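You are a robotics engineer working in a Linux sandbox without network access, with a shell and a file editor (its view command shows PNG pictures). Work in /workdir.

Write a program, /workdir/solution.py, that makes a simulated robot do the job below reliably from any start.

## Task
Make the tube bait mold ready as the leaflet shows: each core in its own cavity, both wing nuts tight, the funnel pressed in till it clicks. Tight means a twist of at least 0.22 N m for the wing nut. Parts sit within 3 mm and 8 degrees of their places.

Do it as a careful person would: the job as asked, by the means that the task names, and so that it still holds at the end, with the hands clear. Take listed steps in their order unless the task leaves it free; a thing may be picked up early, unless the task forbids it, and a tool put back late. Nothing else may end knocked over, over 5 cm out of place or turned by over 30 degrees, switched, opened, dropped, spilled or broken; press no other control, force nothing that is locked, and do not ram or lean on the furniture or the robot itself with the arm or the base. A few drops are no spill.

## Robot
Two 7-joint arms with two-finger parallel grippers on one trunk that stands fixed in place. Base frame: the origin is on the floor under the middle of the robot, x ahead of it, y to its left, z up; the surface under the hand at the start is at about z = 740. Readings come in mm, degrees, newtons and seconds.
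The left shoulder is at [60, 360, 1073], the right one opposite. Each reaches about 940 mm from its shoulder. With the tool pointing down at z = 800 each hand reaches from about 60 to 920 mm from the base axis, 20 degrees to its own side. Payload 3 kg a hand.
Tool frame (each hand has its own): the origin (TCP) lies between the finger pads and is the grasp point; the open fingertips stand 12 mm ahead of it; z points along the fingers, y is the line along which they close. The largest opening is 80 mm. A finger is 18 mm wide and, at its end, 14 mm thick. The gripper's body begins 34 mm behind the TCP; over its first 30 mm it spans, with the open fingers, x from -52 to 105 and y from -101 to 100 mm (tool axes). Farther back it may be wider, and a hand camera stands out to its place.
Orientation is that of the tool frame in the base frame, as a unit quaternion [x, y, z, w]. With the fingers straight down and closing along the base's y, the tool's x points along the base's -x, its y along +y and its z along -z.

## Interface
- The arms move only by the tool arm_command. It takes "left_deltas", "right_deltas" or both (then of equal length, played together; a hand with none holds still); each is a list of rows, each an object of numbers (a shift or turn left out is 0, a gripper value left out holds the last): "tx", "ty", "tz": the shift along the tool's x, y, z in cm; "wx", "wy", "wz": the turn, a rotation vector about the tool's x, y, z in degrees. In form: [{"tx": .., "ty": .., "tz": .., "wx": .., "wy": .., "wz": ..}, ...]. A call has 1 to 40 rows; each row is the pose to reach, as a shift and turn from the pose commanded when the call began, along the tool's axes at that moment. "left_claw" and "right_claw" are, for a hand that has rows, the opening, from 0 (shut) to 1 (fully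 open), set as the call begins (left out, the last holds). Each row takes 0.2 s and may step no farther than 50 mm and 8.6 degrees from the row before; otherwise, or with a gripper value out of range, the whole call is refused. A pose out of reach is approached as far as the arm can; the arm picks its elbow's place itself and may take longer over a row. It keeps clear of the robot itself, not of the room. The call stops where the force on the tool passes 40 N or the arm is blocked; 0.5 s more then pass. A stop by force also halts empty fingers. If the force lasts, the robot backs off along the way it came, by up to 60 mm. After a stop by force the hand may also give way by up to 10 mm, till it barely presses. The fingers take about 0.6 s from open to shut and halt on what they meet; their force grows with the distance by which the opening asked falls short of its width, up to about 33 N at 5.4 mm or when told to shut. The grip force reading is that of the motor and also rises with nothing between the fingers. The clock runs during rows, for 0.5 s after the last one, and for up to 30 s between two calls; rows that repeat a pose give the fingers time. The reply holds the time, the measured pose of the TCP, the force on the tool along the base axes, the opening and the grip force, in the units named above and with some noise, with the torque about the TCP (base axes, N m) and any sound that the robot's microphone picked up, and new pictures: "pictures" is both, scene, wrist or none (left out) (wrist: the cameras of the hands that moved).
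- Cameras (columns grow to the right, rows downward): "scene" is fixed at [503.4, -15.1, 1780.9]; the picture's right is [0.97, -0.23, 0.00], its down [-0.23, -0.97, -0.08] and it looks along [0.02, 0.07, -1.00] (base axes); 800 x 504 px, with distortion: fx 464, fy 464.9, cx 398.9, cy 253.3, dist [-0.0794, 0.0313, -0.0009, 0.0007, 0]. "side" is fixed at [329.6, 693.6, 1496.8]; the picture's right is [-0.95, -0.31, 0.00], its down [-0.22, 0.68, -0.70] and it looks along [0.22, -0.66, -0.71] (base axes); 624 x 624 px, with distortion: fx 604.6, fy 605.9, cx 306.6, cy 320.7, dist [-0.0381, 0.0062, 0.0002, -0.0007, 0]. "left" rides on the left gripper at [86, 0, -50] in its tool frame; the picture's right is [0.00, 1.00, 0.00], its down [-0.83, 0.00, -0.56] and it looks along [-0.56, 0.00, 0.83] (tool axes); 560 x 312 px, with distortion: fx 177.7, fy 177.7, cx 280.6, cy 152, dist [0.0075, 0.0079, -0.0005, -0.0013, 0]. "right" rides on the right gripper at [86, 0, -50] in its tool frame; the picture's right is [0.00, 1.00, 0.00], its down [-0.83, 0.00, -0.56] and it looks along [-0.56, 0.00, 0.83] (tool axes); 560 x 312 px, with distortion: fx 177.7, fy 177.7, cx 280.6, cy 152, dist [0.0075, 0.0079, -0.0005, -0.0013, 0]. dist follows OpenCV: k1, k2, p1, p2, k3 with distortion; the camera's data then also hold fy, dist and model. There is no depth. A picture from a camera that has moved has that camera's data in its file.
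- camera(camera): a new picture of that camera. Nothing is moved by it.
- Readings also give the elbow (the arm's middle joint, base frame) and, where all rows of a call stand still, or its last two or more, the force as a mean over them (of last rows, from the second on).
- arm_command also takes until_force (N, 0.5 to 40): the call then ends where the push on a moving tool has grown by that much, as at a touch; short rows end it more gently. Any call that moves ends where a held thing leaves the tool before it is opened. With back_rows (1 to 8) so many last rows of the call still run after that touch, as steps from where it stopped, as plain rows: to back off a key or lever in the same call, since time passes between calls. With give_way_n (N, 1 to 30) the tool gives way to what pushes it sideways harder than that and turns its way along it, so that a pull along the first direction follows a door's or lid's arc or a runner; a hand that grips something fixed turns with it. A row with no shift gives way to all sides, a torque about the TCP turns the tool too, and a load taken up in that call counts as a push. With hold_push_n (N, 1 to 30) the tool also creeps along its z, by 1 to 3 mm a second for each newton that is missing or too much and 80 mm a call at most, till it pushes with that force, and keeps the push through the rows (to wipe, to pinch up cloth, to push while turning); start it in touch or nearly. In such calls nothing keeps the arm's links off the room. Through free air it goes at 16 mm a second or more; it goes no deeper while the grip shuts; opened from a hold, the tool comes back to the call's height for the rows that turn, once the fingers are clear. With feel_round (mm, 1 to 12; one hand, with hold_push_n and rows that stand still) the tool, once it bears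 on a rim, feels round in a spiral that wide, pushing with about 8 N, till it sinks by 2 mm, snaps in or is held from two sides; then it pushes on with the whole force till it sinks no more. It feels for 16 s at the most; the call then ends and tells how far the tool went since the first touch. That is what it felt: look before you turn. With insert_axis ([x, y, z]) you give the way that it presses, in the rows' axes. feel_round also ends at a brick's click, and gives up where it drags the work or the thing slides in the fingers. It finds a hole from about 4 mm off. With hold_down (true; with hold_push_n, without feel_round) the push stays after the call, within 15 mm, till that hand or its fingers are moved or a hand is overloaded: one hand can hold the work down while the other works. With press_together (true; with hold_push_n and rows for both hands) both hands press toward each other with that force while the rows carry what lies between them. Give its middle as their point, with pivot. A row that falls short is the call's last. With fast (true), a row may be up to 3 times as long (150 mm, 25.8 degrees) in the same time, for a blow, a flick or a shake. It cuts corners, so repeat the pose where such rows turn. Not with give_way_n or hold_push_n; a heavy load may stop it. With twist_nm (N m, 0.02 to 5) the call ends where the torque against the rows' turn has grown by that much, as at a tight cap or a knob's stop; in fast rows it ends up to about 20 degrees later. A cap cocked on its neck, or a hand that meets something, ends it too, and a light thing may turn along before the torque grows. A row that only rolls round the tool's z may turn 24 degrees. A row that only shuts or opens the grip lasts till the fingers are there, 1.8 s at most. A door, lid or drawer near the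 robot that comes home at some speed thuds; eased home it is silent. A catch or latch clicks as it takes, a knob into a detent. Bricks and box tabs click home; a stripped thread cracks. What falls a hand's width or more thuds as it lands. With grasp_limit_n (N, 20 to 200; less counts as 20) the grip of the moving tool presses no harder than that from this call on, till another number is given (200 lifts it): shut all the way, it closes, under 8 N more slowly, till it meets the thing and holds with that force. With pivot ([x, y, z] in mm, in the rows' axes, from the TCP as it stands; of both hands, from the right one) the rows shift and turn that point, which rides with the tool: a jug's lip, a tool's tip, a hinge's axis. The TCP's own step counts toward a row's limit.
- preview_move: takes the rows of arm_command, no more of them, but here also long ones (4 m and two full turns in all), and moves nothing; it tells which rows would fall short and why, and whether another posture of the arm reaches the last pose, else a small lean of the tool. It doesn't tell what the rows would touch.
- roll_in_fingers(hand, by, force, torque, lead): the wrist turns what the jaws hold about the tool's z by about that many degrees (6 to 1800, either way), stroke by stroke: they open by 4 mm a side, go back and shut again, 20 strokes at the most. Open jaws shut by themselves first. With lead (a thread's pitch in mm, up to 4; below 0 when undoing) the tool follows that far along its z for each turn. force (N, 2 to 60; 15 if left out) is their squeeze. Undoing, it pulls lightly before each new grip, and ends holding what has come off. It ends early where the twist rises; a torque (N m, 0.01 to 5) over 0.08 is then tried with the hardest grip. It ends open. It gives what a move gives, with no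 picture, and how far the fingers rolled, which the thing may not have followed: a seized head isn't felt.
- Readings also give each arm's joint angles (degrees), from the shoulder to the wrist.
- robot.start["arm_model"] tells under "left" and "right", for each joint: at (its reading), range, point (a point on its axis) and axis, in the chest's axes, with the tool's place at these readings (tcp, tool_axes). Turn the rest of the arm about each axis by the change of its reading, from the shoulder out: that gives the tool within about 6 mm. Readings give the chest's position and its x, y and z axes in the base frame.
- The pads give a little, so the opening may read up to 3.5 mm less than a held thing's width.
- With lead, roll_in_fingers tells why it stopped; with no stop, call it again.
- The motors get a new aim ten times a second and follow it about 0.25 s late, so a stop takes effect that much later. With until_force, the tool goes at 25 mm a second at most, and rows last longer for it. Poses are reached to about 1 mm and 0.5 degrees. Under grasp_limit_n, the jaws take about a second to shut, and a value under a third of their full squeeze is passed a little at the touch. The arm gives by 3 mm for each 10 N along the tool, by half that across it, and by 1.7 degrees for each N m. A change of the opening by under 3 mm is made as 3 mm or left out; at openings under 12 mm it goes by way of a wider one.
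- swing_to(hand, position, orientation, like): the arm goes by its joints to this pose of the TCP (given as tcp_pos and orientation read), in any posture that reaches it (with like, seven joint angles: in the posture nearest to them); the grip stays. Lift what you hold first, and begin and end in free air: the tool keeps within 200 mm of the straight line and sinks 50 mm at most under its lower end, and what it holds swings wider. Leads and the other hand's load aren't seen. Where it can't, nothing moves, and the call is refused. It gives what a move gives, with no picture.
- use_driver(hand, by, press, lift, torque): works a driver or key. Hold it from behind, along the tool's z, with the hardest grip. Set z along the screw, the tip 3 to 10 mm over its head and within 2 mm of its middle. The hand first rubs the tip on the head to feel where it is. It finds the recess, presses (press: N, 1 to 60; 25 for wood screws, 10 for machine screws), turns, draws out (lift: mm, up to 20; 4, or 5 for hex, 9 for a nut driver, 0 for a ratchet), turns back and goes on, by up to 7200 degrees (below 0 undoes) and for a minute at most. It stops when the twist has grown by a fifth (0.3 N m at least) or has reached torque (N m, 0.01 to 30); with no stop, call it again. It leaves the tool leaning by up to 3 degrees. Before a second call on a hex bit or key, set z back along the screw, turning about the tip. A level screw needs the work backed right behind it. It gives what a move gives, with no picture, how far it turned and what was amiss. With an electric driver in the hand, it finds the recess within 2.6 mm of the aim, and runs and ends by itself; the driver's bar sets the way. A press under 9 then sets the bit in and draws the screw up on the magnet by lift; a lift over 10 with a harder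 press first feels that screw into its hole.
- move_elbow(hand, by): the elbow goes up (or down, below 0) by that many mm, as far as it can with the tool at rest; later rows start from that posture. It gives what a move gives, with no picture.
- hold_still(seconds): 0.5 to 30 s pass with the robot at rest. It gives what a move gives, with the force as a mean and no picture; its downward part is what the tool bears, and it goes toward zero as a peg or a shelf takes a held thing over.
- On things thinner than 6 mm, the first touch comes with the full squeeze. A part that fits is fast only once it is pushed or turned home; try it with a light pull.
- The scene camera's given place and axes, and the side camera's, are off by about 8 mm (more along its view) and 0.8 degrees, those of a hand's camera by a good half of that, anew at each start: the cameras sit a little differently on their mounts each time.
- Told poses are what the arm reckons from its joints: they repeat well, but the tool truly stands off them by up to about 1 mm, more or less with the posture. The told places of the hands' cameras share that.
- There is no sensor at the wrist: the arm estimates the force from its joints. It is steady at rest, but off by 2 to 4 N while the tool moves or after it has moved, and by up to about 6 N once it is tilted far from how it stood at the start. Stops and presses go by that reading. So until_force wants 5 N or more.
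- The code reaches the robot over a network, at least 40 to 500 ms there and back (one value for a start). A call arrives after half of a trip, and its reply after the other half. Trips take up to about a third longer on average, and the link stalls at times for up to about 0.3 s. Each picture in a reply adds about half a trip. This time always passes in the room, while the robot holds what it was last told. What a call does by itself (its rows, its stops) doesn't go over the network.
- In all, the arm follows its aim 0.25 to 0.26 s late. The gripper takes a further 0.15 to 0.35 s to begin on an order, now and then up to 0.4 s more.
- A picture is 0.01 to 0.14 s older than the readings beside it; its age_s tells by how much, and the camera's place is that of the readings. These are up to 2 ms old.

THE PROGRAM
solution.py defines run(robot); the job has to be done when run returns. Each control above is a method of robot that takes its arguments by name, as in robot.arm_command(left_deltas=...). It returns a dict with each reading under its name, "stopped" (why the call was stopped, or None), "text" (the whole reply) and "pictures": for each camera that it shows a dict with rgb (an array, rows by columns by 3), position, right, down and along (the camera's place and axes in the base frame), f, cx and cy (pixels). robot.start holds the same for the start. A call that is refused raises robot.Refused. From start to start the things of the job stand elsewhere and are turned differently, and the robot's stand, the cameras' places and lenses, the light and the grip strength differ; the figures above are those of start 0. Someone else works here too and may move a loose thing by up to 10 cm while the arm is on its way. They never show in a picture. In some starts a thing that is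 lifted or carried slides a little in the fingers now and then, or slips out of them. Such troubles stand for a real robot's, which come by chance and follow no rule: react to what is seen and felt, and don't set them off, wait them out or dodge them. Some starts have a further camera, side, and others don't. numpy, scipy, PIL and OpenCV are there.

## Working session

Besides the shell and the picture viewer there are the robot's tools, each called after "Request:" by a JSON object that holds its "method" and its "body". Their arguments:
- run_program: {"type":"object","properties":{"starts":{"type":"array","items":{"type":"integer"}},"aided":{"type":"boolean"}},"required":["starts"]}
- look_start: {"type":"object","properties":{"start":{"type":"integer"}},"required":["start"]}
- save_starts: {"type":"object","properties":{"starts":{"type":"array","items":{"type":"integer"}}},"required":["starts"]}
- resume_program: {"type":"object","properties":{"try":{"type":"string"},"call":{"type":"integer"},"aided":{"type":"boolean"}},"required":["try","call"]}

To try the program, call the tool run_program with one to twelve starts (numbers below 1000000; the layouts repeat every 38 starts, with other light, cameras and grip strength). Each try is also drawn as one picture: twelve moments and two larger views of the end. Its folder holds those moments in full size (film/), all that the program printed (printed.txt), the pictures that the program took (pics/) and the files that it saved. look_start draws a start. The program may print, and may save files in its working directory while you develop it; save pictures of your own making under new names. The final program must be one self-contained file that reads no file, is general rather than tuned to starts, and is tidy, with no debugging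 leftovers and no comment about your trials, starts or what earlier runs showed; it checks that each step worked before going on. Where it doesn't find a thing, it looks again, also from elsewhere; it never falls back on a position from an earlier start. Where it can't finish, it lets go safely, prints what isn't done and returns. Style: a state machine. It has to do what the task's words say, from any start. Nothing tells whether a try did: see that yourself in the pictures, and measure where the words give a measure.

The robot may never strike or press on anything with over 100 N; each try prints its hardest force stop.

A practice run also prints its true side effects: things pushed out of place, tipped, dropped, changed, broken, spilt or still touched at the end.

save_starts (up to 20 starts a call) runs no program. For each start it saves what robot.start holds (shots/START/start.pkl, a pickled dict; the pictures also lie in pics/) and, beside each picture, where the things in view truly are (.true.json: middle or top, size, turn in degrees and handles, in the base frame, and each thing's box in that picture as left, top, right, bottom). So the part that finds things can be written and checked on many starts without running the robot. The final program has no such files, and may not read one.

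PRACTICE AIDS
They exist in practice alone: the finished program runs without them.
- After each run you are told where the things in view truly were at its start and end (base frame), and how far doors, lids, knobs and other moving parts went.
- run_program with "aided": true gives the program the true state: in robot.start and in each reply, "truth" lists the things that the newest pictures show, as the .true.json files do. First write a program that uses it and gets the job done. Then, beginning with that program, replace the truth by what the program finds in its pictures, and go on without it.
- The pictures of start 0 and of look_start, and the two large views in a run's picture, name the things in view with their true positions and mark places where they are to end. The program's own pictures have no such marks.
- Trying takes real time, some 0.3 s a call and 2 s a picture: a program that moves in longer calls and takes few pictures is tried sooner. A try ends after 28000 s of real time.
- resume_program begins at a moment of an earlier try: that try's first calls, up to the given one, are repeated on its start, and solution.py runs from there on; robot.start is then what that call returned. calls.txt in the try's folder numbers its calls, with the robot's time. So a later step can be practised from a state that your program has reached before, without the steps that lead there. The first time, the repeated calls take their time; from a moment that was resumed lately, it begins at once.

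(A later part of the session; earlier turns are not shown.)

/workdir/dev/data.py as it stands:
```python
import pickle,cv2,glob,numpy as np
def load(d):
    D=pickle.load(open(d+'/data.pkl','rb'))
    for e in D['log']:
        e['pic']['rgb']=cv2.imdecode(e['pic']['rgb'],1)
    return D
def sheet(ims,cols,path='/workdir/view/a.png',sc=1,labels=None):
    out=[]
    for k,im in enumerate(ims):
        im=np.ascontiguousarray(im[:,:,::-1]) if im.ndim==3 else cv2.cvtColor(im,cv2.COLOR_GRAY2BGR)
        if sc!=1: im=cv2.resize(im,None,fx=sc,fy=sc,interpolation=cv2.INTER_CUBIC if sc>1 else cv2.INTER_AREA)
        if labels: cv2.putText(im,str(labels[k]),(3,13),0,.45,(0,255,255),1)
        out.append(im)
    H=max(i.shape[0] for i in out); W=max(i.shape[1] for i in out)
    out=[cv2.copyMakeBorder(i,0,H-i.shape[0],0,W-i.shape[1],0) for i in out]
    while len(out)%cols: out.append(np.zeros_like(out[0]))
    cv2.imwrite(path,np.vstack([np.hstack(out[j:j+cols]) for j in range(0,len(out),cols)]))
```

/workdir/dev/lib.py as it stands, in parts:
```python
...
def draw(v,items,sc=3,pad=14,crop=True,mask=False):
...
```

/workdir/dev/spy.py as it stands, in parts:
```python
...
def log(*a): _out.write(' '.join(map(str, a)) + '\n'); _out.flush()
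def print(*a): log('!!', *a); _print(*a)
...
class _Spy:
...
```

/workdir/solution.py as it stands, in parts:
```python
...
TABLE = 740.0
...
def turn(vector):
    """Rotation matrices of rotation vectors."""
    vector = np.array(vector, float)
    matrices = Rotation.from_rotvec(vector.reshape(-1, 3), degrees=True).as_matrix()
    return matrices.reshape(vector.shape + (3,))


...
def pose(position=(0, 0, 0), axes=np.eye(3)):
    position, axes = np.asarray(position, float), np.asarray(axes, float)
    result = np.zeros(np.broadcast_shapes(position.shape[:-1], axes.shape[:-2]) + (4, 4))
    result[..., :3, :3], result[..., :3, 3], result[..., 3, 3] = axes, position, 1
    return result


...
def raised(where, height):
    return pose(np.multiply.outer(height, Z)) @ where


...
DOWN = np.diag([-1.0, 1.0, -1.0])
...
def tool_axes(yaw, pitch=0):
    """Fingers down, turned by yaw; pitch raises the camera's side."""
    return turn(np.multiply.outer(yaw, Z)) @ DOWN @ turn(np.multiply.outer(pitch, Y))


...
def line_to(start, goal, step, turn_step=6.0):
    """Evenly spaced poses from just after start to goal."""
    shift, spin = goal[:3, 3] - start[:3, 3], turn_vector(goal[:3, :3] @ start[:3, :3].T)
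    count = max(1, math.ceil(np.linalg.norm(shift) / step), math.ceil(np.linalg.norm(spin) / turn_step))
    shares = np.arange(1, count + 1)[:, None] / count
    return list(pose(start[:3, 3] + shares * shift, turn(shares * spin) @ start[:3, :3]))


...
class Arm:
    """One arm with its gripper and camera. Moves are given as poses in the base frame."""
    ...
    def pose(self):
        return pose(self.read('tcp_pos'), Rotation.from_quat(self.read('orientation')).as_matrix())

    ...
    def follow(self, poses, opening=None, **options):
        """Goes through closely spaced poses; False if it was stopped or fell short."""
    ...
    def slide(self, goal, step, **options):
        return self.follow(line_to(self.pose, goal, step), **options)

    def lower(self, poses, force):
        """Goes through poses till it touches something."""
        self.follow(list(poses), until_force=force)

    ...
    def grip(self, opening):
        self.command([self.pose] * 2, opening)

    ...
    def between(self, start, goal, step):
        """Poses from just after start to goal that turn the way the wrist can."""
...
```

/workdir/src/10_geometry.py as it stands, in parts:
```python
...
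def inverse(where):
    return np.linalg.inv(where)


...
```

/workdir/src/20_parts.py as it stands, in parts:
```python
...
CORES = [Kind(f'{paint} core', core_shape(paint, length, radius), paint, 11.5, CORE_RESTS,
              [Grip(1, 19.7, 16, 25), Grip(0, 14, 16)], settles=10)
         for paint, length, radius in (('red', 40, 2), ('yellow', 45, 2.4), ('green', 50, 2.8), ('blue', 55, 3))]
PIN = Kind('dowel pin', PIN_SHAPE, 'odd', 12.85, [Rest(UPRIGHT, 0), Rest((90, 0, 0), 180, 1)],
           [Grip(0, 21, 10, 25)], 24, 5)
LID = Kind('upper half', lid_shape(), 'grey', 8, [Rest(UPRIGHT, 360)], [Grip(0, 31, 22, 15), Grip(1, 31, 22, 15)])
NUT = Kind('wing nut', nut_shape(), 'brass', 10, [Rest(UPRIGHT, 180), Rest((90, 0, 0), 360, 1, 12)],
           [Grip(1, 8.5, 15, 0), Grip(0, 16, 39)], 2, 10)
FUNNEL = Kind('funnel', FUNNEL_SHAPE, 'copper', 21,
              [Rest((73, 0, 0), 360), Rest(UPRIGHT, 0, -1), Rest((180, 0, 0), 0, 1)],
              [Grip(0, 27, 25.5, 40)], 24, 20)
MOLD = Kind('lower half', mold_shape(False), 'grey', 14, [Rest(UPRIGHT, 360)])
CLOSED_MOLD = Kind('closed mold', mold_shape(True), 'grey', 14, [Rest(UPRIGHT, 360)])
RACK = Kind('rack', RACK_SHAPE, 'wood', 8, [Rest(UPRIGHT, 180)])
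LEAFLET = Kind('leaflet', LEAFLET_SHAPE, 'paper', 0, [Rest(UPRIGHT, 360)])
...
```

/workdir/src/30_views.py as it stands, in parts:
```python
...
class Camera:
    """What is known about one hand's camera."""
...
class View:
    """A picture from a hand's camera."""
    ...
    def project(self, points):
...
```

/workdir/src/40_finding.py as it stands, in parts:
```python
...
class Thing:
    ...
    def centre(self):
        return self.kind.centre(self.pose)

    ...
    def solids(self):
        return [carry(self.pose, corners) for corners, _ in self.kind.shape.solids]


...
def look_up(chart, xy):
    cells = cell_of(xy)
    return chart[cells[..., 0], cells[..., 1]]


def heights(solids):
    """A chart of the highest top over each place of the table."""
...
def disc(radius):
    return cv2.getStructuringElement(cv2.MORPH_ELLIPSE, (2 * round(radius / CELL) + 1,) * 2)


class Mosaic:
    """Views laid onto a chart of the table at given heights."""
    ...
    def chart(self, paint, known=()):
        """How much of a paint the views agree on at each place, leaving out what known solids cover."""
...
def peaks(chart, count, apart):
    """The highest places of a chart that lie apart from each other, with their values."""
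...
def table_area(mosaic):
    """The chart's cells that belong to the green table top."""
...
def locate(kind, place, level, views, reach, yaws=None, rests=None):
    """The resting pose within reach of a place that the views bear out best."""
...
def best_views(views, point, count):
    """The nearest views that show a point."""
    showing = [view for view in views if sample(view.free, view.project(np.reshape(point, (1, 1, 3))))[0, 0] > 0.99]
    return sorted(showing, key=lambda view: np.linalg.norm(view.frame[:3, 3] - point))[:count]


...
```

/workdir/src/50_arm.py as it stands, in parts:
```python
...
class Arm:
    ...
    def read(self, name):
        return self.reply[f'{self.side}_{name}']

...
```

```bash
cd /workdir && grep -v '^      c\|^    pic' runs/017_start0/out.txt | awk '/first wing nut/{f=1} f&&/^TIGHTEN/{exit} f' | grep -v 'slab\|found\|mold \[' | cut -c1-170
```

```text
INSPECT first wing nut  [call 276 clock 754 real 743]
   again wing nut q0.92 [505.7  -7.2 748.4] yaw -159 tilt 90 | off [ 0.7 -1.2  0.4] yaw -158 tilt 90 [99, 100]
   plan right cost 6.2 to [480.  -90.  747.6]  w 39 pick [503.2  -0.8 755.6] lean [4.7 1.8] [ 2.5 -4.3]
PICK first wing nut  [call 282 clock 774 real 763]
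   judge wing nut q0.94 [505.2  -6.9 748.4] yaw -158 tilt 90 | off [ 0.2 -0.9  0.4] yaw -158 tilt 90 [101]
CARRY first wing nut  [call 287 clock 788 real 774]
SET_DOWN first wing nut  [call 288 clock 794 real 780]
CHOOSE first wing nut  [call 291 clock 801 real 787]
   plan right cost 4.4 to [ 490. -100.  750.]  w 39 pick [487.6 -85.6 756.1] lean [-22.5  39. ] [22.5 39. ]
INSPECT first wing nut  [call 291 clock 801 real 790]
   again wing nut q0.89 [482.7 -92.1 747.7] yaw 119 tilt 88 | off [ 0.7 -1.1 -0.3] yaw 120 tilt 90 [102, 103]
   plan right cost 4.3 to [480. -80. 750.]  w 39 pick [489.3 -88.5 756.4] lean [-20.8  37.9] [22.5 39. ]
PICK first wing nut  [call 296 clock 814 real 804]
   judge wing nut q1.00 [481.9 -91.9 747.7] yaw 120 tilt 88 | off [-0.1 -0.9 -0.3] yaw 120 tilt 90 [104]
!! first wing nut: the fingers did not get hold of it as planned
RECOVER first wing nut  [call 301 clock 831 real 816]
SURVEY first wing nut  [call 303 clock 834 real 820]
FIND first wing nut  [call 339 clock 928 real 894]
   sighted NO d[ 0.2 -1.2 -3.1] wing nut q0.06 [563.9 195.9 797.5] yaw -16 tilt 1 | off [ 81.9 298.9  49.5] yaw 66 tilt 90 [119, 120, 121]
CHOOSE first wing nut  [call 339 clock 928 real 898]
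   plan right cost 4.5 to [ 500. -100.  750.]  w 39 pick [ 488.7 -107.4  756.4] lean [18.7 40.1] [22.5 39. ]
INSPECT first wing nut  [call 339 clock 928 real 902]
   again wing nut q1.12 [ 481.5 -104.2  748. ] yaw 65 tilt 91 | off [-0.5 -1.2  0. ] yaw 66 tilt 90 [122, 123]
   plan right cost 4.6 to [ 480. -100.  750.]  w 39 pick [ 486.7 -106.6  756.8] lean [12.9 28.5] [ 0. 60.]
PICK first wing nut  [call 345 clock 955 real 926]
   judge wing nut q0.77 [ 481.9 -103.8  748. ] yaw 65 tilt 91 | off [-0.1 -0.8 -0. ] yaw 66 tilt 90 [124]
!! first wing nut: the fingers did not get hold of it as planned
RECOVER first wing nut  [call 350 clock 972 real 941]
SURVEY first wing nut  [call 352 clock 975 real 944]
FIND first wing nut  [call 387 clock 1066 real 1017]
   sighted NO d[-0.  -0.5 -3.5] wing nut q0.06 [563.4 196.4 797.2] yaw -29 tilt 1 | off [ 92.4 306.4  49.2] yaw 20 tilt 90 [138, 139, 140]
CHOOSE first wing nut  [call 387 clock 1066 real 1022]
   plan right cost 5.0 to [490. -90. 750.]  w 39 pick [ 473.3 -117.2  756. ] lean [46.1 17.1] [20.  34.6]
INSPECT first wing nut  [call 387 clock 1066 real 1025]
   again wing nut q1.12 [ 471.3 -110.   748. ] yaw 18 tilt 90 | off [0.3 0.  0. ] yaw 20 tilt 90 [141, 142]
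   plan right cost 4.8 to [470. -80. 750.]  w 39 pick [ 473.7 -117.4  756.6] lean [42.5 13.7] [22.5 39. ]
PICK first wing nut  [call 393 clock 1093 real 1048]
   judge wing nut q0.94 [ 470.6 -109.4  748. ] yaw 19 tilt 90 | off [-0.4  0.6 -0. ] yaw 20 tilt 90 [143]
!! first wing nut: the fingers did not get hold of it as planned
RECOVER first wing nut  [call 398 clock 1109 real 1058]
SURVEY first wing nut  [call 400 clock 1112 real 1061]
FIND first wing nut  [call 436 clock 1209 real 1139]
   sighted NO d[ 0.6  0.2 -6. ] wing nut q0.09 [564.6 197.  794.8] yaw 4 tilt 1 | off [109.6 297.   46.8] yaw -10 tilt 90 [158, 159, 160]
CHOOSE first wing nut  [call 436 clock 1209 real 1144]
   plan left cost 5.1 to [450. -90. 750.]  w 39 pick [ 453.  -107.7  755.8] lean [45.7 -7.7] [22.5 39. ]
INSPECT first wing nut  [call 436 clock 1209 real 1147]
   again wing nut q1.08 [ 453.7 -100.4  747.4] yaw -11 tilt 89 | off [-1.3 -0.4 -0.6] yaw -10 tilt 90 [161, 162]
   plan left cost 4.7 to [ 450. -110.  750.]  w 39 pick [ 452.1 -108.7  755.7] lean [48.6 -9.2] [20.  34.6]
PICK first wing nut  [call 440 clock 1227 real 1164]
   judge wing nut q0.72 [454.  -99.3 747.4] yaw -10 tilt 89 | off [-1.   0.7 -0.6] yaw -10 tilt 90 [163]
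CARRY first wing nut  [call 445 clock 1244 real 1177]
SET_DOWN first wing nut  [call 447 clock 1252 real 1186]
CHOOSE first wing nut  [call 450 clock 1260 real 1193]
   plan right cost 0.8 seats  w 15 pick [ 450. -110.  754.] lean [ 0. -0.] [0. 0.]
INSPECT first wing nut  [call 450 clock 1260 real 1193]
   again wing nut q0.78 [ 450.9 -109.1  750.6] yaw 74 tilt 0 | off [-0.1 -0.1 -0.4] yaw -105 tilt 0 [164, 165]
   plan right cost 1.1 seats  w 15 pick [ 450.9 -109.1  753.6] lean [ 0. -0.] [0. 0.]
PICK first wing nut  [call 458 clock 1286 real 1213]
   judge wing nut q0.56 [ 451.  -109.4  750.5] yaw 73 tilt 0 | off [ 0.  -0.4 -0.5] yaw -105 tilt 0 [166]
CARRY first wing nut  [call 463 clock 1298 real 1223]
SEAT first wing nut  [call 465 clock 1305 real 1231]
   held wing nut q0.49 [563.8 198.2 815.8] yaw 104 tilt 0 | off [ 0.8 -0.8 -0.2] yaw -73 tilt 0 [167]
      moved [ 0.1 -0.3  0.2] [-0.  -0.   0.9]
CHECK first wing nut  [call 470 clock 1314 real 1240]
   sighted yes d[ 0.3  0.2 -0.3] wing nut q0.58 [563.7 197.6 801.4] yaw -74 tilt 1 | off [-0.3 -0.4 -0.6] yaw -68 tilt 0 [168]
CHOOSE first wing nut  [call 471 clock 1315 real 1242]
```

```bash
cd /workdir && cat > dev/runlib.py <<'EOF'
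exec(open('/workdir/dev/lib.py').read())
KINDS={k.name:k for k in CORES+[PIN,LID,NUT,FUNNEL,MOLD,CLOSED_MOLD,RACK,LEAFLET]}
def load_run(path):
    V={};F=[];f=open(path+'/pics.pkl','rb')
    while True:
        try: e=pickle.load(f)
        except Exception: break
        if 'fit' in e: F.append(e); continue
        p=dict(e['pic']); p['rgb']=cv2.imdecode(p['rgb'],1)
        c=Camera.__new__(Camera); c.told_mount=e['told']; c.mount_error=e['err']; c.table_tint=e['tint']
        v=View(p,c,e['tool'],e['opening']); v.truth=e['truth']; v.e=e; v.n=e['n']; V[e['n']]=v
    last={}
    for v in V.values(): last[v.e['side']]=v.camera
    for v in V.values(): v.camera=last[v.e['side']]
    return V,F
def crop(v,point,r=30,sc=5,items=()):
    im=draw(v,items,sc,crop=False) if items else cv2.resize(v.picture['rgb'],None,fx=sc,fy=sc,interpolation=cv2.INTER_CUBIC)
    p=np.round(v.project(np.array(point,float))).astype(int); im=np.pad(im,((r*sc,r*sc),(r*sc,r*sc),(0,0)))
    p=np.clip(p,0,(559,311)); return im[p[1]*sc:(p[1]+2*r)*sc,p[0]*sc:(p[0]+2*r)*sc]
def tile(ims,cols,name='a'):
    h=max(i.shape[0] for i in ims); w=max(i.shape[1] for i in ims); rows=-(-len(ims)//cols)
    S=np.zeros((rows*h,cols*w,3),np.uint8)
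    for k,i in enumerate(ims): S[k//cols*h:k//cols*h+i.shape[0],k%cols*w:k%cols*w+i.shape[1]]=i
    cv2.imwrite('/workdir/view/%s.png'%name,S[...,::-1])
EOF
cat > /tmp/a.py <<'EOF'
exec(open('/workdir/dev/runlib.py').read())
V,F=load_run('runs/017_start0')
ims=[]
for e in F:
    if e['fit']=='judge' and e['kind']=='wing nut' and e['views'][0] in (101,104,124,143,163):
        v=V[e['views'][0]]; print(v.n,'roll',np.degrees(np.arcsin(e['pose'][2,0])), 'nut in tool', (inverse(v.tool)@e['pose'])[:3].round(2).tolist())
        ims.append(crop(v,NUT.centre(e['pose']),45,4,[(NUT.shape,e['pose'])]))
tile(ims,3)
EOF
python3 /tmp/a.py; grep -E 'c(28[4-6]|299|30[01]|34[89]|350|39[678]|44[345]) ' runs/017_start0/out.txt | cut -c7-200
```

```text
101 roll 0.5990397168831457 nut in tool [[0.01, -0.08, -1.0, 20.81], [1.0, -0.01, 0.01, 0.29], [-0.01, -1.0, 0.08, 40.38]]
104 roll 14.966373669482493 nut in tool [[0.19, 0.68, -0.7, -16.31], [0.97, -0.26, 0.01, -0.29], [-0.18, -0.68, -0.71, 44.66]]
124 roll 15.590528266845697 nut in tool [[-0.13, -0.48, 0.87, 8.66], [-0.96, 0.27, 0.0, -0.39], [-0.23, -0.83, -0.5, 45.88]]
143 roll 13.843663346040055 nut in tool [[0.18, 0.68, -0.71, -16.6], [0.97, -0.24, 0.02, -0.85], [-0.15, -0.69, -0.71, 44.65]]
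163 roll 14.581280523305956 nut in tool [[0.19, 0.74, -0.64, -19.72], [0.97, -0.26, -0.0, 0.4], [-0.17, -0.62, -0.76, 43.17]]
c284 r 11  [502.9, -1.0, 790.0] F [-0.4, -0.9, 2.0] Mz 0.02 w 53.0 q [ -87  -51  125  118   67   48 -116] 
c285 r 2 {'pictures': 'wrist'} [503.3, -0.9, 790.4] F [-0.2, 0.0, 1.0] Mz -0.01 w 53.0 q [ -88  -51  125  117   67   48 -116] 
c286 r 15 {'until_force': 8} [502.2, -0.6, 755.6] F [-0.6, 0.4, 1.5] Mz 0.02 w 53.0 q [ -90  -54  129  116   70   47 -118] 
c299 r 2 {'pictures': 'wrist'} [488.7, -88.0, 791.0] F [1.4, 1.7, -0.1] Mz 0.06 w 52.9 q [-105  -63  126   94   40   96  -24] 
c300 r 15 {'until_force': 8} [488.8, -87.6, 756.1] F [0.3, 0.5, -0.1] Mz 0.09 w 52.9 q [-106  -66  128   92   42   94  -24] 
c301 r 2 {'right_claw': 0.0} [488.8, -87.7, 756.1] F [1.3, 2.9, -0.4] Mz 0.09 w 11.6 q [-106  -66  128   92   42   94  -24] 
c348 r 2 {'pictures': 'wrist'} [486.7, -106.4, 791.9] F [1.1, 0.2, -0.1] Mz 0.05 w 53.0 q [-120  -38  142  118   50   67 -167] 
c349 r 15 {'until_force': 8} [487.2, -106.4, 756.6] F [0.9, 1.2, 0.5] Mz 0.04 w 53.0 q [-119  -44  142  116   55   67 -170] 
c350 r 2 {'right_claw': 0.0} [487.3, -106.5, 756.5] F [0.5, 0.4, 0.2] Mz -0.13 w 11.6 q [-119  -44  142  116   55   67 -170] 
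c396 r 2 {'pictures': 'wrist'} [473.8, -117.5, 791.3] F [0.7, 0.1, 0.5] Mz 0.0 w 53.0 q [-111  -39  130  132   90   72   25] 
c397 r 15 {'until_force': 8} [473.2, -116.5, 756.5] F [0.9, 0.4, 2.8] Mz -0.1 w 53.0 q [-114  -45  133  130   93   74   22] 
c398 r 2 {'right_claw': 0.0} [473.2, -116.3, 756.4] F [0.0, -0.5, -0.4] Mz -0.14 w 10.8 q [-114  -45  133  130   93   74   22] 
c443 l 2 {'pictures': 'wrist'} [452.3, -108.0, 790.4] F [0.7, -1.1, -1.8] Mz 0.26 w 53.0 q [-79 -86 112  73  34  92 -63] 
c444 l 15 {'until_force': 8} [452.7, -107.1, 756.2] F [1.9, -2.5, -0.2] Mz 0.17 w 53.0 q [-82 -86 116  71  31  89 -59] 
c445 l 2 {'left_claw': 0.0} [452.7, -107.2, 756.3] F [1.9, -2.6, -0.2] Mz 0.17 w 37.8 q [-82 -86 116  71  31  89 -59] 
```

View /workdir/view/a.png

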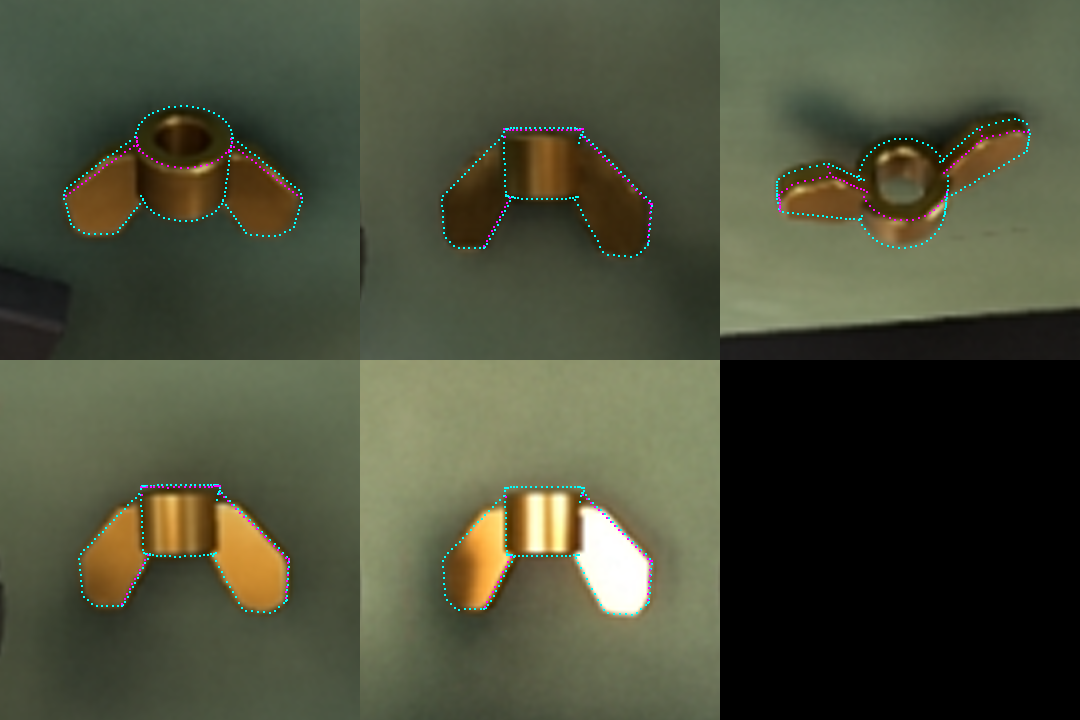

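```bash
cd /workdir && python3 -c "
import json
for t in json.load(open('shots/0/pics/000_scene.true.json' if __import__('os').path.exists('shots/0/pics/000_scene.true.json') else __import__('glob').glob('shots/0/**/*scene*.true.json',recursive=True)[0])): print(t if isinstance(t,str) else (t['name'],t.get('centre')))
" 2>&1 | head -20
cat > dev/e1.py <<'EOF'
def run(robot):
    _S['truth'] = robot.start.get('truth', [])
    r=_Spy(robot); arm=Arm(r,'right')
    def q(tag): log(tag, np.round(arm.read('joint angles')), 'elbow', arm.read('elbow'), arm.pose[:3,3], 'clock', arm.reply['clock'], 'M', arm.read('wrist_torque'))
    P=np.array([430,-330.])
    arm.follow(arm.between(arm.pose,pose((*P,860),DOWN),30))
    arm.grip(53)
    for pitch,rollx in (0,0),(45,0),(30,0),(-30,0),(0,12),(45,12):
        R=tool_axes(0,pitch)@turn(rollx*X)
        low=-(np.array([(x,y,12) for x in(-9,9) for y in (-40.5,-26.5,26.5,40.5)])@R.T)[:,2].min()
        arm.follow(line_to(arm.pose,pose((*P,790),R),20)); arm.slide(pose((*P,TABLE+low+4),R),5)
        for k in range(2):
            arm.lower(raised(pose((*P,TABLE+low),R),np.arange(2.5,-8,-0.7)),5+3*k)
            log('TOUCH',pitch,rollx,'model',round(TABLE+low,1),'tcp',arm.pose[2,3],arm.read('wrist_force'))
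            arm.slide(pose((*P,TABLE+low+4),R),5)
        arm.slide(pose((*P,790),R),10)
    arm.follow(arm.between(arm.pose,pose((570,130,860),tool_axes(0)),30))
    for yaw in (80,160,220): arm.follow(arm.between(arm.pose,pose((570,130,860),tool_axes(yaw)),30)); q('yaw%d'%yaw)
    arm.reply=r.move_elbow(hand='right',by=300); q('elbow up'); log(arm.reply['text'][-300:])
    arm.reply=r.move_elbow(hand='right',by=300); q('elbow up'); log(arm.reply['text'][-300:])
    arm.follow(arm.between(arm.pose,arm.park,30)); q('park')
    arm.reply=r.move_elbow(hand='right',by=300); q('elbow up'); log(arm.reply['text'][-300:])
    for k in range(2):
        arm.follow(arm.between(arm.pose,pose((570,130,860),tool_axes(220)),30)); q('yaw')
        arm.follow(arm.between(arm.pose,arm.park,30)); q('park')
    arm.follow(arm.between(arm.pose,pose((570,-100,860),tool_axes(0)),30)); q('out')
    arm.reply=r.move_elbow(hand='right',by=300); q('elbow up'); log(arm.reply['text'][-300:])
    arm.follow(arm.between(arm.pose,arm.park,30)); q('park')
    arm.reply=r.swing_to(hand='right',position=arm.read('tcp_pos'),orientation=arm.read('orientation'),like=[-20,-30,0,154,0,56,-20]); q('swing'); log(arm.reply['text'][-300:])
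EOF
cat src/[0-9]*.py dev/spy.py dev/e1.py > solution.py
```

```text
time_s
things
```

```bash
cd /workdir && python3 -c "
import json,glob
for t in json.load(open(glob.glob('shots/0/**/*scene*.true.json',recursive=True)[0]))['things']: print(t['name'],t.get('centre') or t.get('middle'))
"
```

```text
mold core [747.0, 138.0, 751.0]
mold core [671.0, 266.0, 751.0]
mold core [715.0, 84.0, 751.0]
mold core [676.0, 356.0, 751.0]
dowel pin [579.0, -48.0, 753.0]
dowel pin [356.0, -71.0, 753.0]
upper mold half [489.0, -163.0, 763.0]
wing nut [753.0, -128.0, 748.0]
wing nut [505.0, -6.0, 748.0]
sprue funnel [403.0, 118.0, 751.0]
pin rack [665.0, -130.0, 748.0]
```

Request:
{"method": "run_program", "body": {"starts": [0]}}

```text
start 0: the program ran to its end; ended at 119 s after 61 calls; force stops 0; side effects: none; picture: runs/018_start0/film.png
truly, at the start (base frame, mm): mold core middle [747.0, 138.0, 751.0], turned -3.0 degrees; mold core middle [671.0, 266.0, 751.0], turned -146.0 degrees; mold core middle [715.0, 84.0, 751.0], turned -67.0 degrees; mold core middle [676.0, 356.0, 751.0], turned 18.0 degrees; dowel pin middle [579.0, -48.0, 753.0], turned -130.0 degrees; dowel pin middle [356.0, -71.0, 753.0], turned -152.0 degrees; upper mold half middle [489.0, -163.0, 763.0], turned -174.0 degrees; wing nut middle [753.0, -128.0, 748.0], turned -39.0 degrees; wing nut middle [505.0, -6.0, 748.0], turned -158.0 degrees; sprue funnel middle [403.0, 118.0, 751.0], turned -116.0 degrees; pin rack middle [665.0, -130.0, 748.0], turned -90.0 degrees
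truly, at the end (base frame, mm): mold core middle [747.0, 138.0, 751.0], turned -3.0 degrees; mold core middle [671.0, 266.0, 751.0], turned -146.0 degrees; mold core middle [715.0, 84.0, 751.0], turned -67.0 degrees; mold core middle [676.0, 356.0, 751.0], turned 18.0 degrees; dowel pin middle [579.0, -48.0, 753.0], turned -130.0 degrees; dowel pin middle [356.0, -71.0, 753.0], turned -152.0 degrees; upper mold half middle [489.0, -163.0, 763.0], turned -174.0 degrees; wing nut middle [753.0, -128.0, 748.0], turned -39.0 degrees; wing nut middle [505.0, -6.0, 748.0], turned -158.0 degrees; sprue funnel middle [403.0, 118.0, 751.0], turned -116.0 degrees
```

```bash
cd /workdir && grep -v '^      c\|^left_\|^right_\|^chest' runs/018_start0/out.txt | cut -c1-220
```

```text
TOUCH 0 0 model 752.0 tcp 752.4 [0.1, 0.0, 1.7]
TOUCH 0 0 model 752.0 tcp 752.2 [1.2, 0.7, 0.5]
TOUCH 45 0 model 754.8 tcp 755.1 [2.2, 0.4, 0.9]
TOUCH 45 0 model 754.8 tcp 755.1 [2.1, 0.1, -1.5]
TOUCH 30 0 model 754.9 tcp 755.2 [1.6, 0.3, 1.4]
TOUCH 30 0 model 754.9 tcp 755.2 [1.0, -0.1, 0.3]
TOUCH -30 0 model 754.9 tcp 755.3 [-0.2, 1.0, 2.6]
TOUCH -30 0 model 754.9 tcp 755.3 [-1.2, 0.7, 1.0]
TOUCH 0 12 model 760.2 tcp 760.5 [1.0, -0.4, 0.0]
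TOUCH 0 12 model 760.2 tcp 760.6 [-0.1, 0.8, -0.3]
TOUCH 45 12 model 760.6 tcp 760.8 [1.1, 1.3, 1.2]
TOUCH 45 12 model 760.6 tcp 761.1 [1.4, -0.3, -0.4]
yaw80 [ 23.  46.  27.  88. -24.  52. -23.] elbow [301.9, -219.0, 1241.0] [569.8 130.4 860.3] clock 88.4 M [0.08, 0.32, -0.03]
yaw160 [ 13.  51.  40.  86. -37.  57. -97.] elbow [327.0, -245.9, 1222.9] [570.8 129.5 859.9] clock 91.9 M [-0.07, 0.0, -0.17]
yaw220 [   8.   55.   48.   86.  -45.   60. -152.] elbow [339.0, -261.1, 1210.0] [569.1 130.4 860.3] clock 94.6 M [-0.03, 0.18, 0.05]
elbow up [  26.   44.   22.   88.  -20.   51. -165.] elbow [295.1, -210.9, 1244.8] [569.8 130.2 860.1] clock 96.2 M [0.12, 0.07, -0.02]
th: 53.0
right hand out of reach, approached as far as the arm can: row 1
elbow up [  33.   43.   13.   88.  -12.   50. -170.] elbow [279.1, -194.1, 1249.9] [569.7 130.4 860.1] clock 97.4 M [0.02, 0.02, -0.09]
0
right hand out of reach, approached as far as the arm can: row 1
park [  33.   42.   13.   89.  -11.   50. -168.] elbow [277.0, -196.1, 1253.9] [568.4 125.6 860.9] clock 98.3 M [-0.06, 0.19, 0.02]
elbow up [  33.   42.   13.   89.  -11.   50. -168.] elbow [277.0, -196.1, 1253.9] [568.6 125.6 861.1] clock 99.4 M [-0.07, 0.21, 0.04]
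th: 53.0
right hand out of reach, approached as far as the arm can: row 1
yaw [  33.   43.   13.   88.  -12.   50. -170.] elbow [278.9, -193.9, 1250.0] [570.1 130.4 860. ] clock 100.3 M [0.2, 0.23, 0.18]
park [  33.   41.   13.   90.  -11.   49. -167.] elbow [275.9, -198.1, 1256.9] [567.5 122.1 862.6] clock 101.2 M [-0.06, 0.24, -0.06]
yaw [  33.   43.   14.   88.  -12.   51. -170.] elbow [280.0, -194.9, 1248.9] [569.7 129.8 860.2] clock 102.1 M [0.17, -0.12, -0.01]
park [  32.   41.   13.   91.  -11.   49. -166.] elbow [275.1, -201.1, 1260.2] [566.5 117.1 863.2] clock 103.0 M [-0.18, 0.04, 0.1]
out [ 58.  26. -31. 122.  21.  37.  12.] elbow [203.1, -210.8, 1325.9] [ 570.3 -100.3  860.1] clock 111.6 M [-0.2, 0.27, -0.09]
elbow up [ 46.  24. -19. 122.  12.  36.  18.] elbow [216.0, -235.0, 1331.1] [ 570.5 -100.4  860. ] clock 112.9 M [-0.05, 0.15, 0.05]
.0
right hand out of reach, approached as far as the arm can: row 1
park [ 17. -38. -37. 154. -25.  60.  -1.] elbow [-58.9, -448.2, 1364.1] [ 398.7 -489.5 1030.8] clock 116.8 M [-0.05, 0.1, 0.03]
swing [-21. -30.   0. 155.   0.  56. -21.] elbow [-22.8, -327.9, 1386.9] [ 398.6 -489.4 1031.3] clock 118.8 M [0.04, 0.11, 0.02]
, 0.8]
```

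```bash
cd /workdir && grep '^      c\(4[6-9]\|5[0-9]\|6\)' runs/018_start0/out.txt | grep -v 'c6 ' | cut -c7-330
```

```text
c46 r 14  [569.8, 130.4, 860.3] F [1.7, 0.8, 0.2] Mz -0.03 w 53.0 q [ 23  46  27  88 -24  52 -23] 
c47 r 14  [570.8, 129.5, 859.9] F [1.0, -0.2, 0.0] Mz -0.17 w 53.0 q [ 13  51  40  86 -37  57 -97] 
c48 r 10  [569.1, 130.4, 860.3] F [1.3, -0.2, 0.2] Mz 0.05 w 53.0 q [   8   55   48   86  -45   60 -152] 
c49 r 0 {'hand': 'right', 'by': 300} [569.8, 130.2, 860.1] F [0.7, -0.1, -0.6] Mz -0.02 w 53.0 q [  26   44   22   88  -20   51 -165] ['right hand out of reach, approached as far as the arm can: row 1']
c50 r 0 {'hand': 'right', 'by': 300} [569.7, 130.4, 860.1] F [0.3, -0.8, -0.4] Mz -0.09 w 53.0 q [  33   43   13   88  -12   50 -170] ['right hand out of reach, approached as far as the arm can: row 1']
c51 r 24  [568.4, 125.6, 860.9] F [0.3, 0.5, -0.4] Mz 0.02 w 53.0 q [  33   42   13   89  -11   50 -168] ['right hand out of reach, approached as far as the arm can: row 1 (row 1: the arm would meet the other arm; short by 13.0 mm and 4.0 degrees)']
c52 r 0 {'hand': 'right', 'by': 300} [568.6, 125.6, 861.1] F [0.5, 0.9, -0.6] Mz 0.04 w 53.0 q [  33   42   13   89  -11   50 -168] ['right hand out of reach, approached as far as the arm can: row 1']
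c53 r 1  [570.1, 130.4, 860.0] F [1.4, -1.5, 1.7] Mz 0.18 w 53.0 q [  33   43   13   88  -12   50 -170] 
c54 r 24  [567.5, 122.1, 862.6] F [1.6, 0.9, 0.5] Mz -0.06 w 53.0 q [  33   41   13   90  -11   49 -167] ['right hand out of reach, approached as far as the arm can: row 1 (row 1: the arm would meet the other arm; short by 9.0 mm and 3.0 degrees)']
c55 r 1  [569.7, 129.8, 860.2] F [-0.8, -1.1, -0.1] Mz -0.01 w 53.0 q [  33   43   14   88  -12   51 -170] 
c56 r 24  [566.5, 117.1, 863.2] F [0.7, 1.1, -0.3] Mz 0.1 w 53.0 q [  32   41   13   91  -11   49 -166] ['right hand out of reach, approached as far as the arm can: row 1 (row 1: the arm would meet the other arm; short by 4.0 mm and 1.0 degrees)']
c57 r 24  [568.4, -27.1, 861.7] F [1.7, 0.9, 0.4] Mz -0.1 w 53.0 q [ 47  28 -14 115  11  39 -46] 
c58 r 12  [570.3, -100.3, 860.1] F [1.8, 1.8, 0.5] Mz -0.09 w 53.0 q [ 58  26 -31 122  21  37  12] 
c59 r 0 {'hand': 'right', 'by': 300} [570.5, -100.4, 860.0] F [0.1, 0.3, -0.3] Mz 0.05 w 53.0 q [ 46  24 -19 122  12  36  18] ['right hand out of reach, approached as far as the arm can: row 1']
c60 r 16  [398.7, -489.5, 1030.8] F [1.0, 0.4, -0.7] Mz 0.03 w 53.0 q [ 17 -38 -37 154 -25  60  -1] 
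c61 r 0 {'hand': 'right', 'position': [398.7, -489.5, 1030.8], 'orientation': [0.0, 1.0, -0.001, 0.001], 'like': [-20, -30, 0, 154, 0, 56, -20]} [398.6, -489.4, 1031.3] F [0.4, 0.0, 0.8] Mz 0.02 w 53.0 q [-21 -30   0 155   0  56 -21] 
```

```bash
cd /workdir && cat >> dev/runlib.py <<'EOF'
def surveys(V,F):
    """lists of views that each FIND used"""
    out=[];cur=[];prev=None
    for n in sorted(V):
        s=V[n].e['state']
        if s in('survey','calibrate'):
            cur.append(V[n])
        elif cur: out.append(cur);cur=[]
    if cur: out.append(cur)
    return out
def fit_things(F,upto,names):
    T={}
    for e in F:
        if max(e['views'] or [0])>upto: break
        if e['kind'] in names and e['fit'] in('leaflet','slab','judge'): T[e['kind']]=Thing(KINDS[e['kind']],e['pose'],e['q'])
    return T
EOF
cat > /tmp/a.py <<'EOF'
exec(open('/workdir/dev/runlib.py').read())
V,F=load_run('runs/017_start0')
S=surveys(V,F); print([(s[0].n,s[-1].n) for s in S])
ims=[]
for s in S[:3]:
    T=fit_things(F,s[-1].n,('mold leaflet','leaflet','lower half','rack','upper half'))
    m=Mosaic(s,TABLE+8); area=table_area(m)
    floor=heights(T['lower half'].solids[:2]+[T['rack'].solids[0],T['upper half'].solids[0]])
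    m=Mosaic(s,floor+9)
    loose=[Thing(KINDS[e['kind']],e['pose']) for e in F if e['fit']=='found' and e['views'] and s[0].n<=e['views'][0]<=s[-1].n and e['kind']!='dowel pin']
    known=[x for t in list(T.values())+loose for x in t.solids]
    ch=cv2.GaussianBlur(m.chart('odd',known)*cv2.erode(area,disc(8)),(0,0),1.5)
    print([(p.tolist(),round(float(v),2)) for p,v in peaks(ch,8,22)], look_up(ch,(579,-48)))
    near=best_views(s,np.array((579,-48,748.)),3)
    t=locate(PIN,np.array((579,-48.)),TABLE,near,8); print(t.quality,t.centre,[v.n for v in near])
    ims+=[crop(v,(579,-48,753),35,3) for v in near]+[cv2.cvtColor((np.clip(ch[60:400,250:600]*400,0,255)).astype(np.uint8),cv2.COLOR_GRAY2RGB)[::-1,::-1]]
tile(ims,4)
EOF
python3 /tmp/a.py
```

```text
[(6, 27), (53, 86), (105, 121), (125, 140), (144, 160)]
[([1006.0, -56.0], 0.77), ([1012.0, 220.0], 0.76), ([960.0, 354.0], 0.76), ([966.0, 282.0], 0.75), ([830.0, -76.0], 0.73), ([356.0, -72.0], 0.66), ([794.0, 338.0], 0.59), ([928.0, 286.0], 0.58)] 0.46275032
0.7586901012674946 [578.72 -48.66 752.58] [26, 20, 24]
[([1008.0, 238.0], 0.8), ([1006.0, -56.0], 0.77), ([958.0, 354.0], 0.76), ([830.0, -74.0], 0.69), ([528.0, 170.0], 0.68), ([528.0, 144.0], 0.67), ([1014.0, 492.0], 0.6), ([528.0, 84.0], 0.6)] 0.5572402
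0.7979593574333642 [578.85 -48.68 752.37] [69, 67, 86]
[([1006.0, -56.0], 0.76), ([960.0, 354.0], 0.75), ([966.0, 284.0], 0.75), ([1014.0, 220.0], 0.75), ([526.0, 130.0], 0.7), ([526.0, 176.0], 0.68), ([830.0, -76.0], 0.68), ([1018.0, 490.0], 0.66)] 0.0077511445
0.009545328222699198 [578.96 -52.79 744.89] [119, 121, 108]
```

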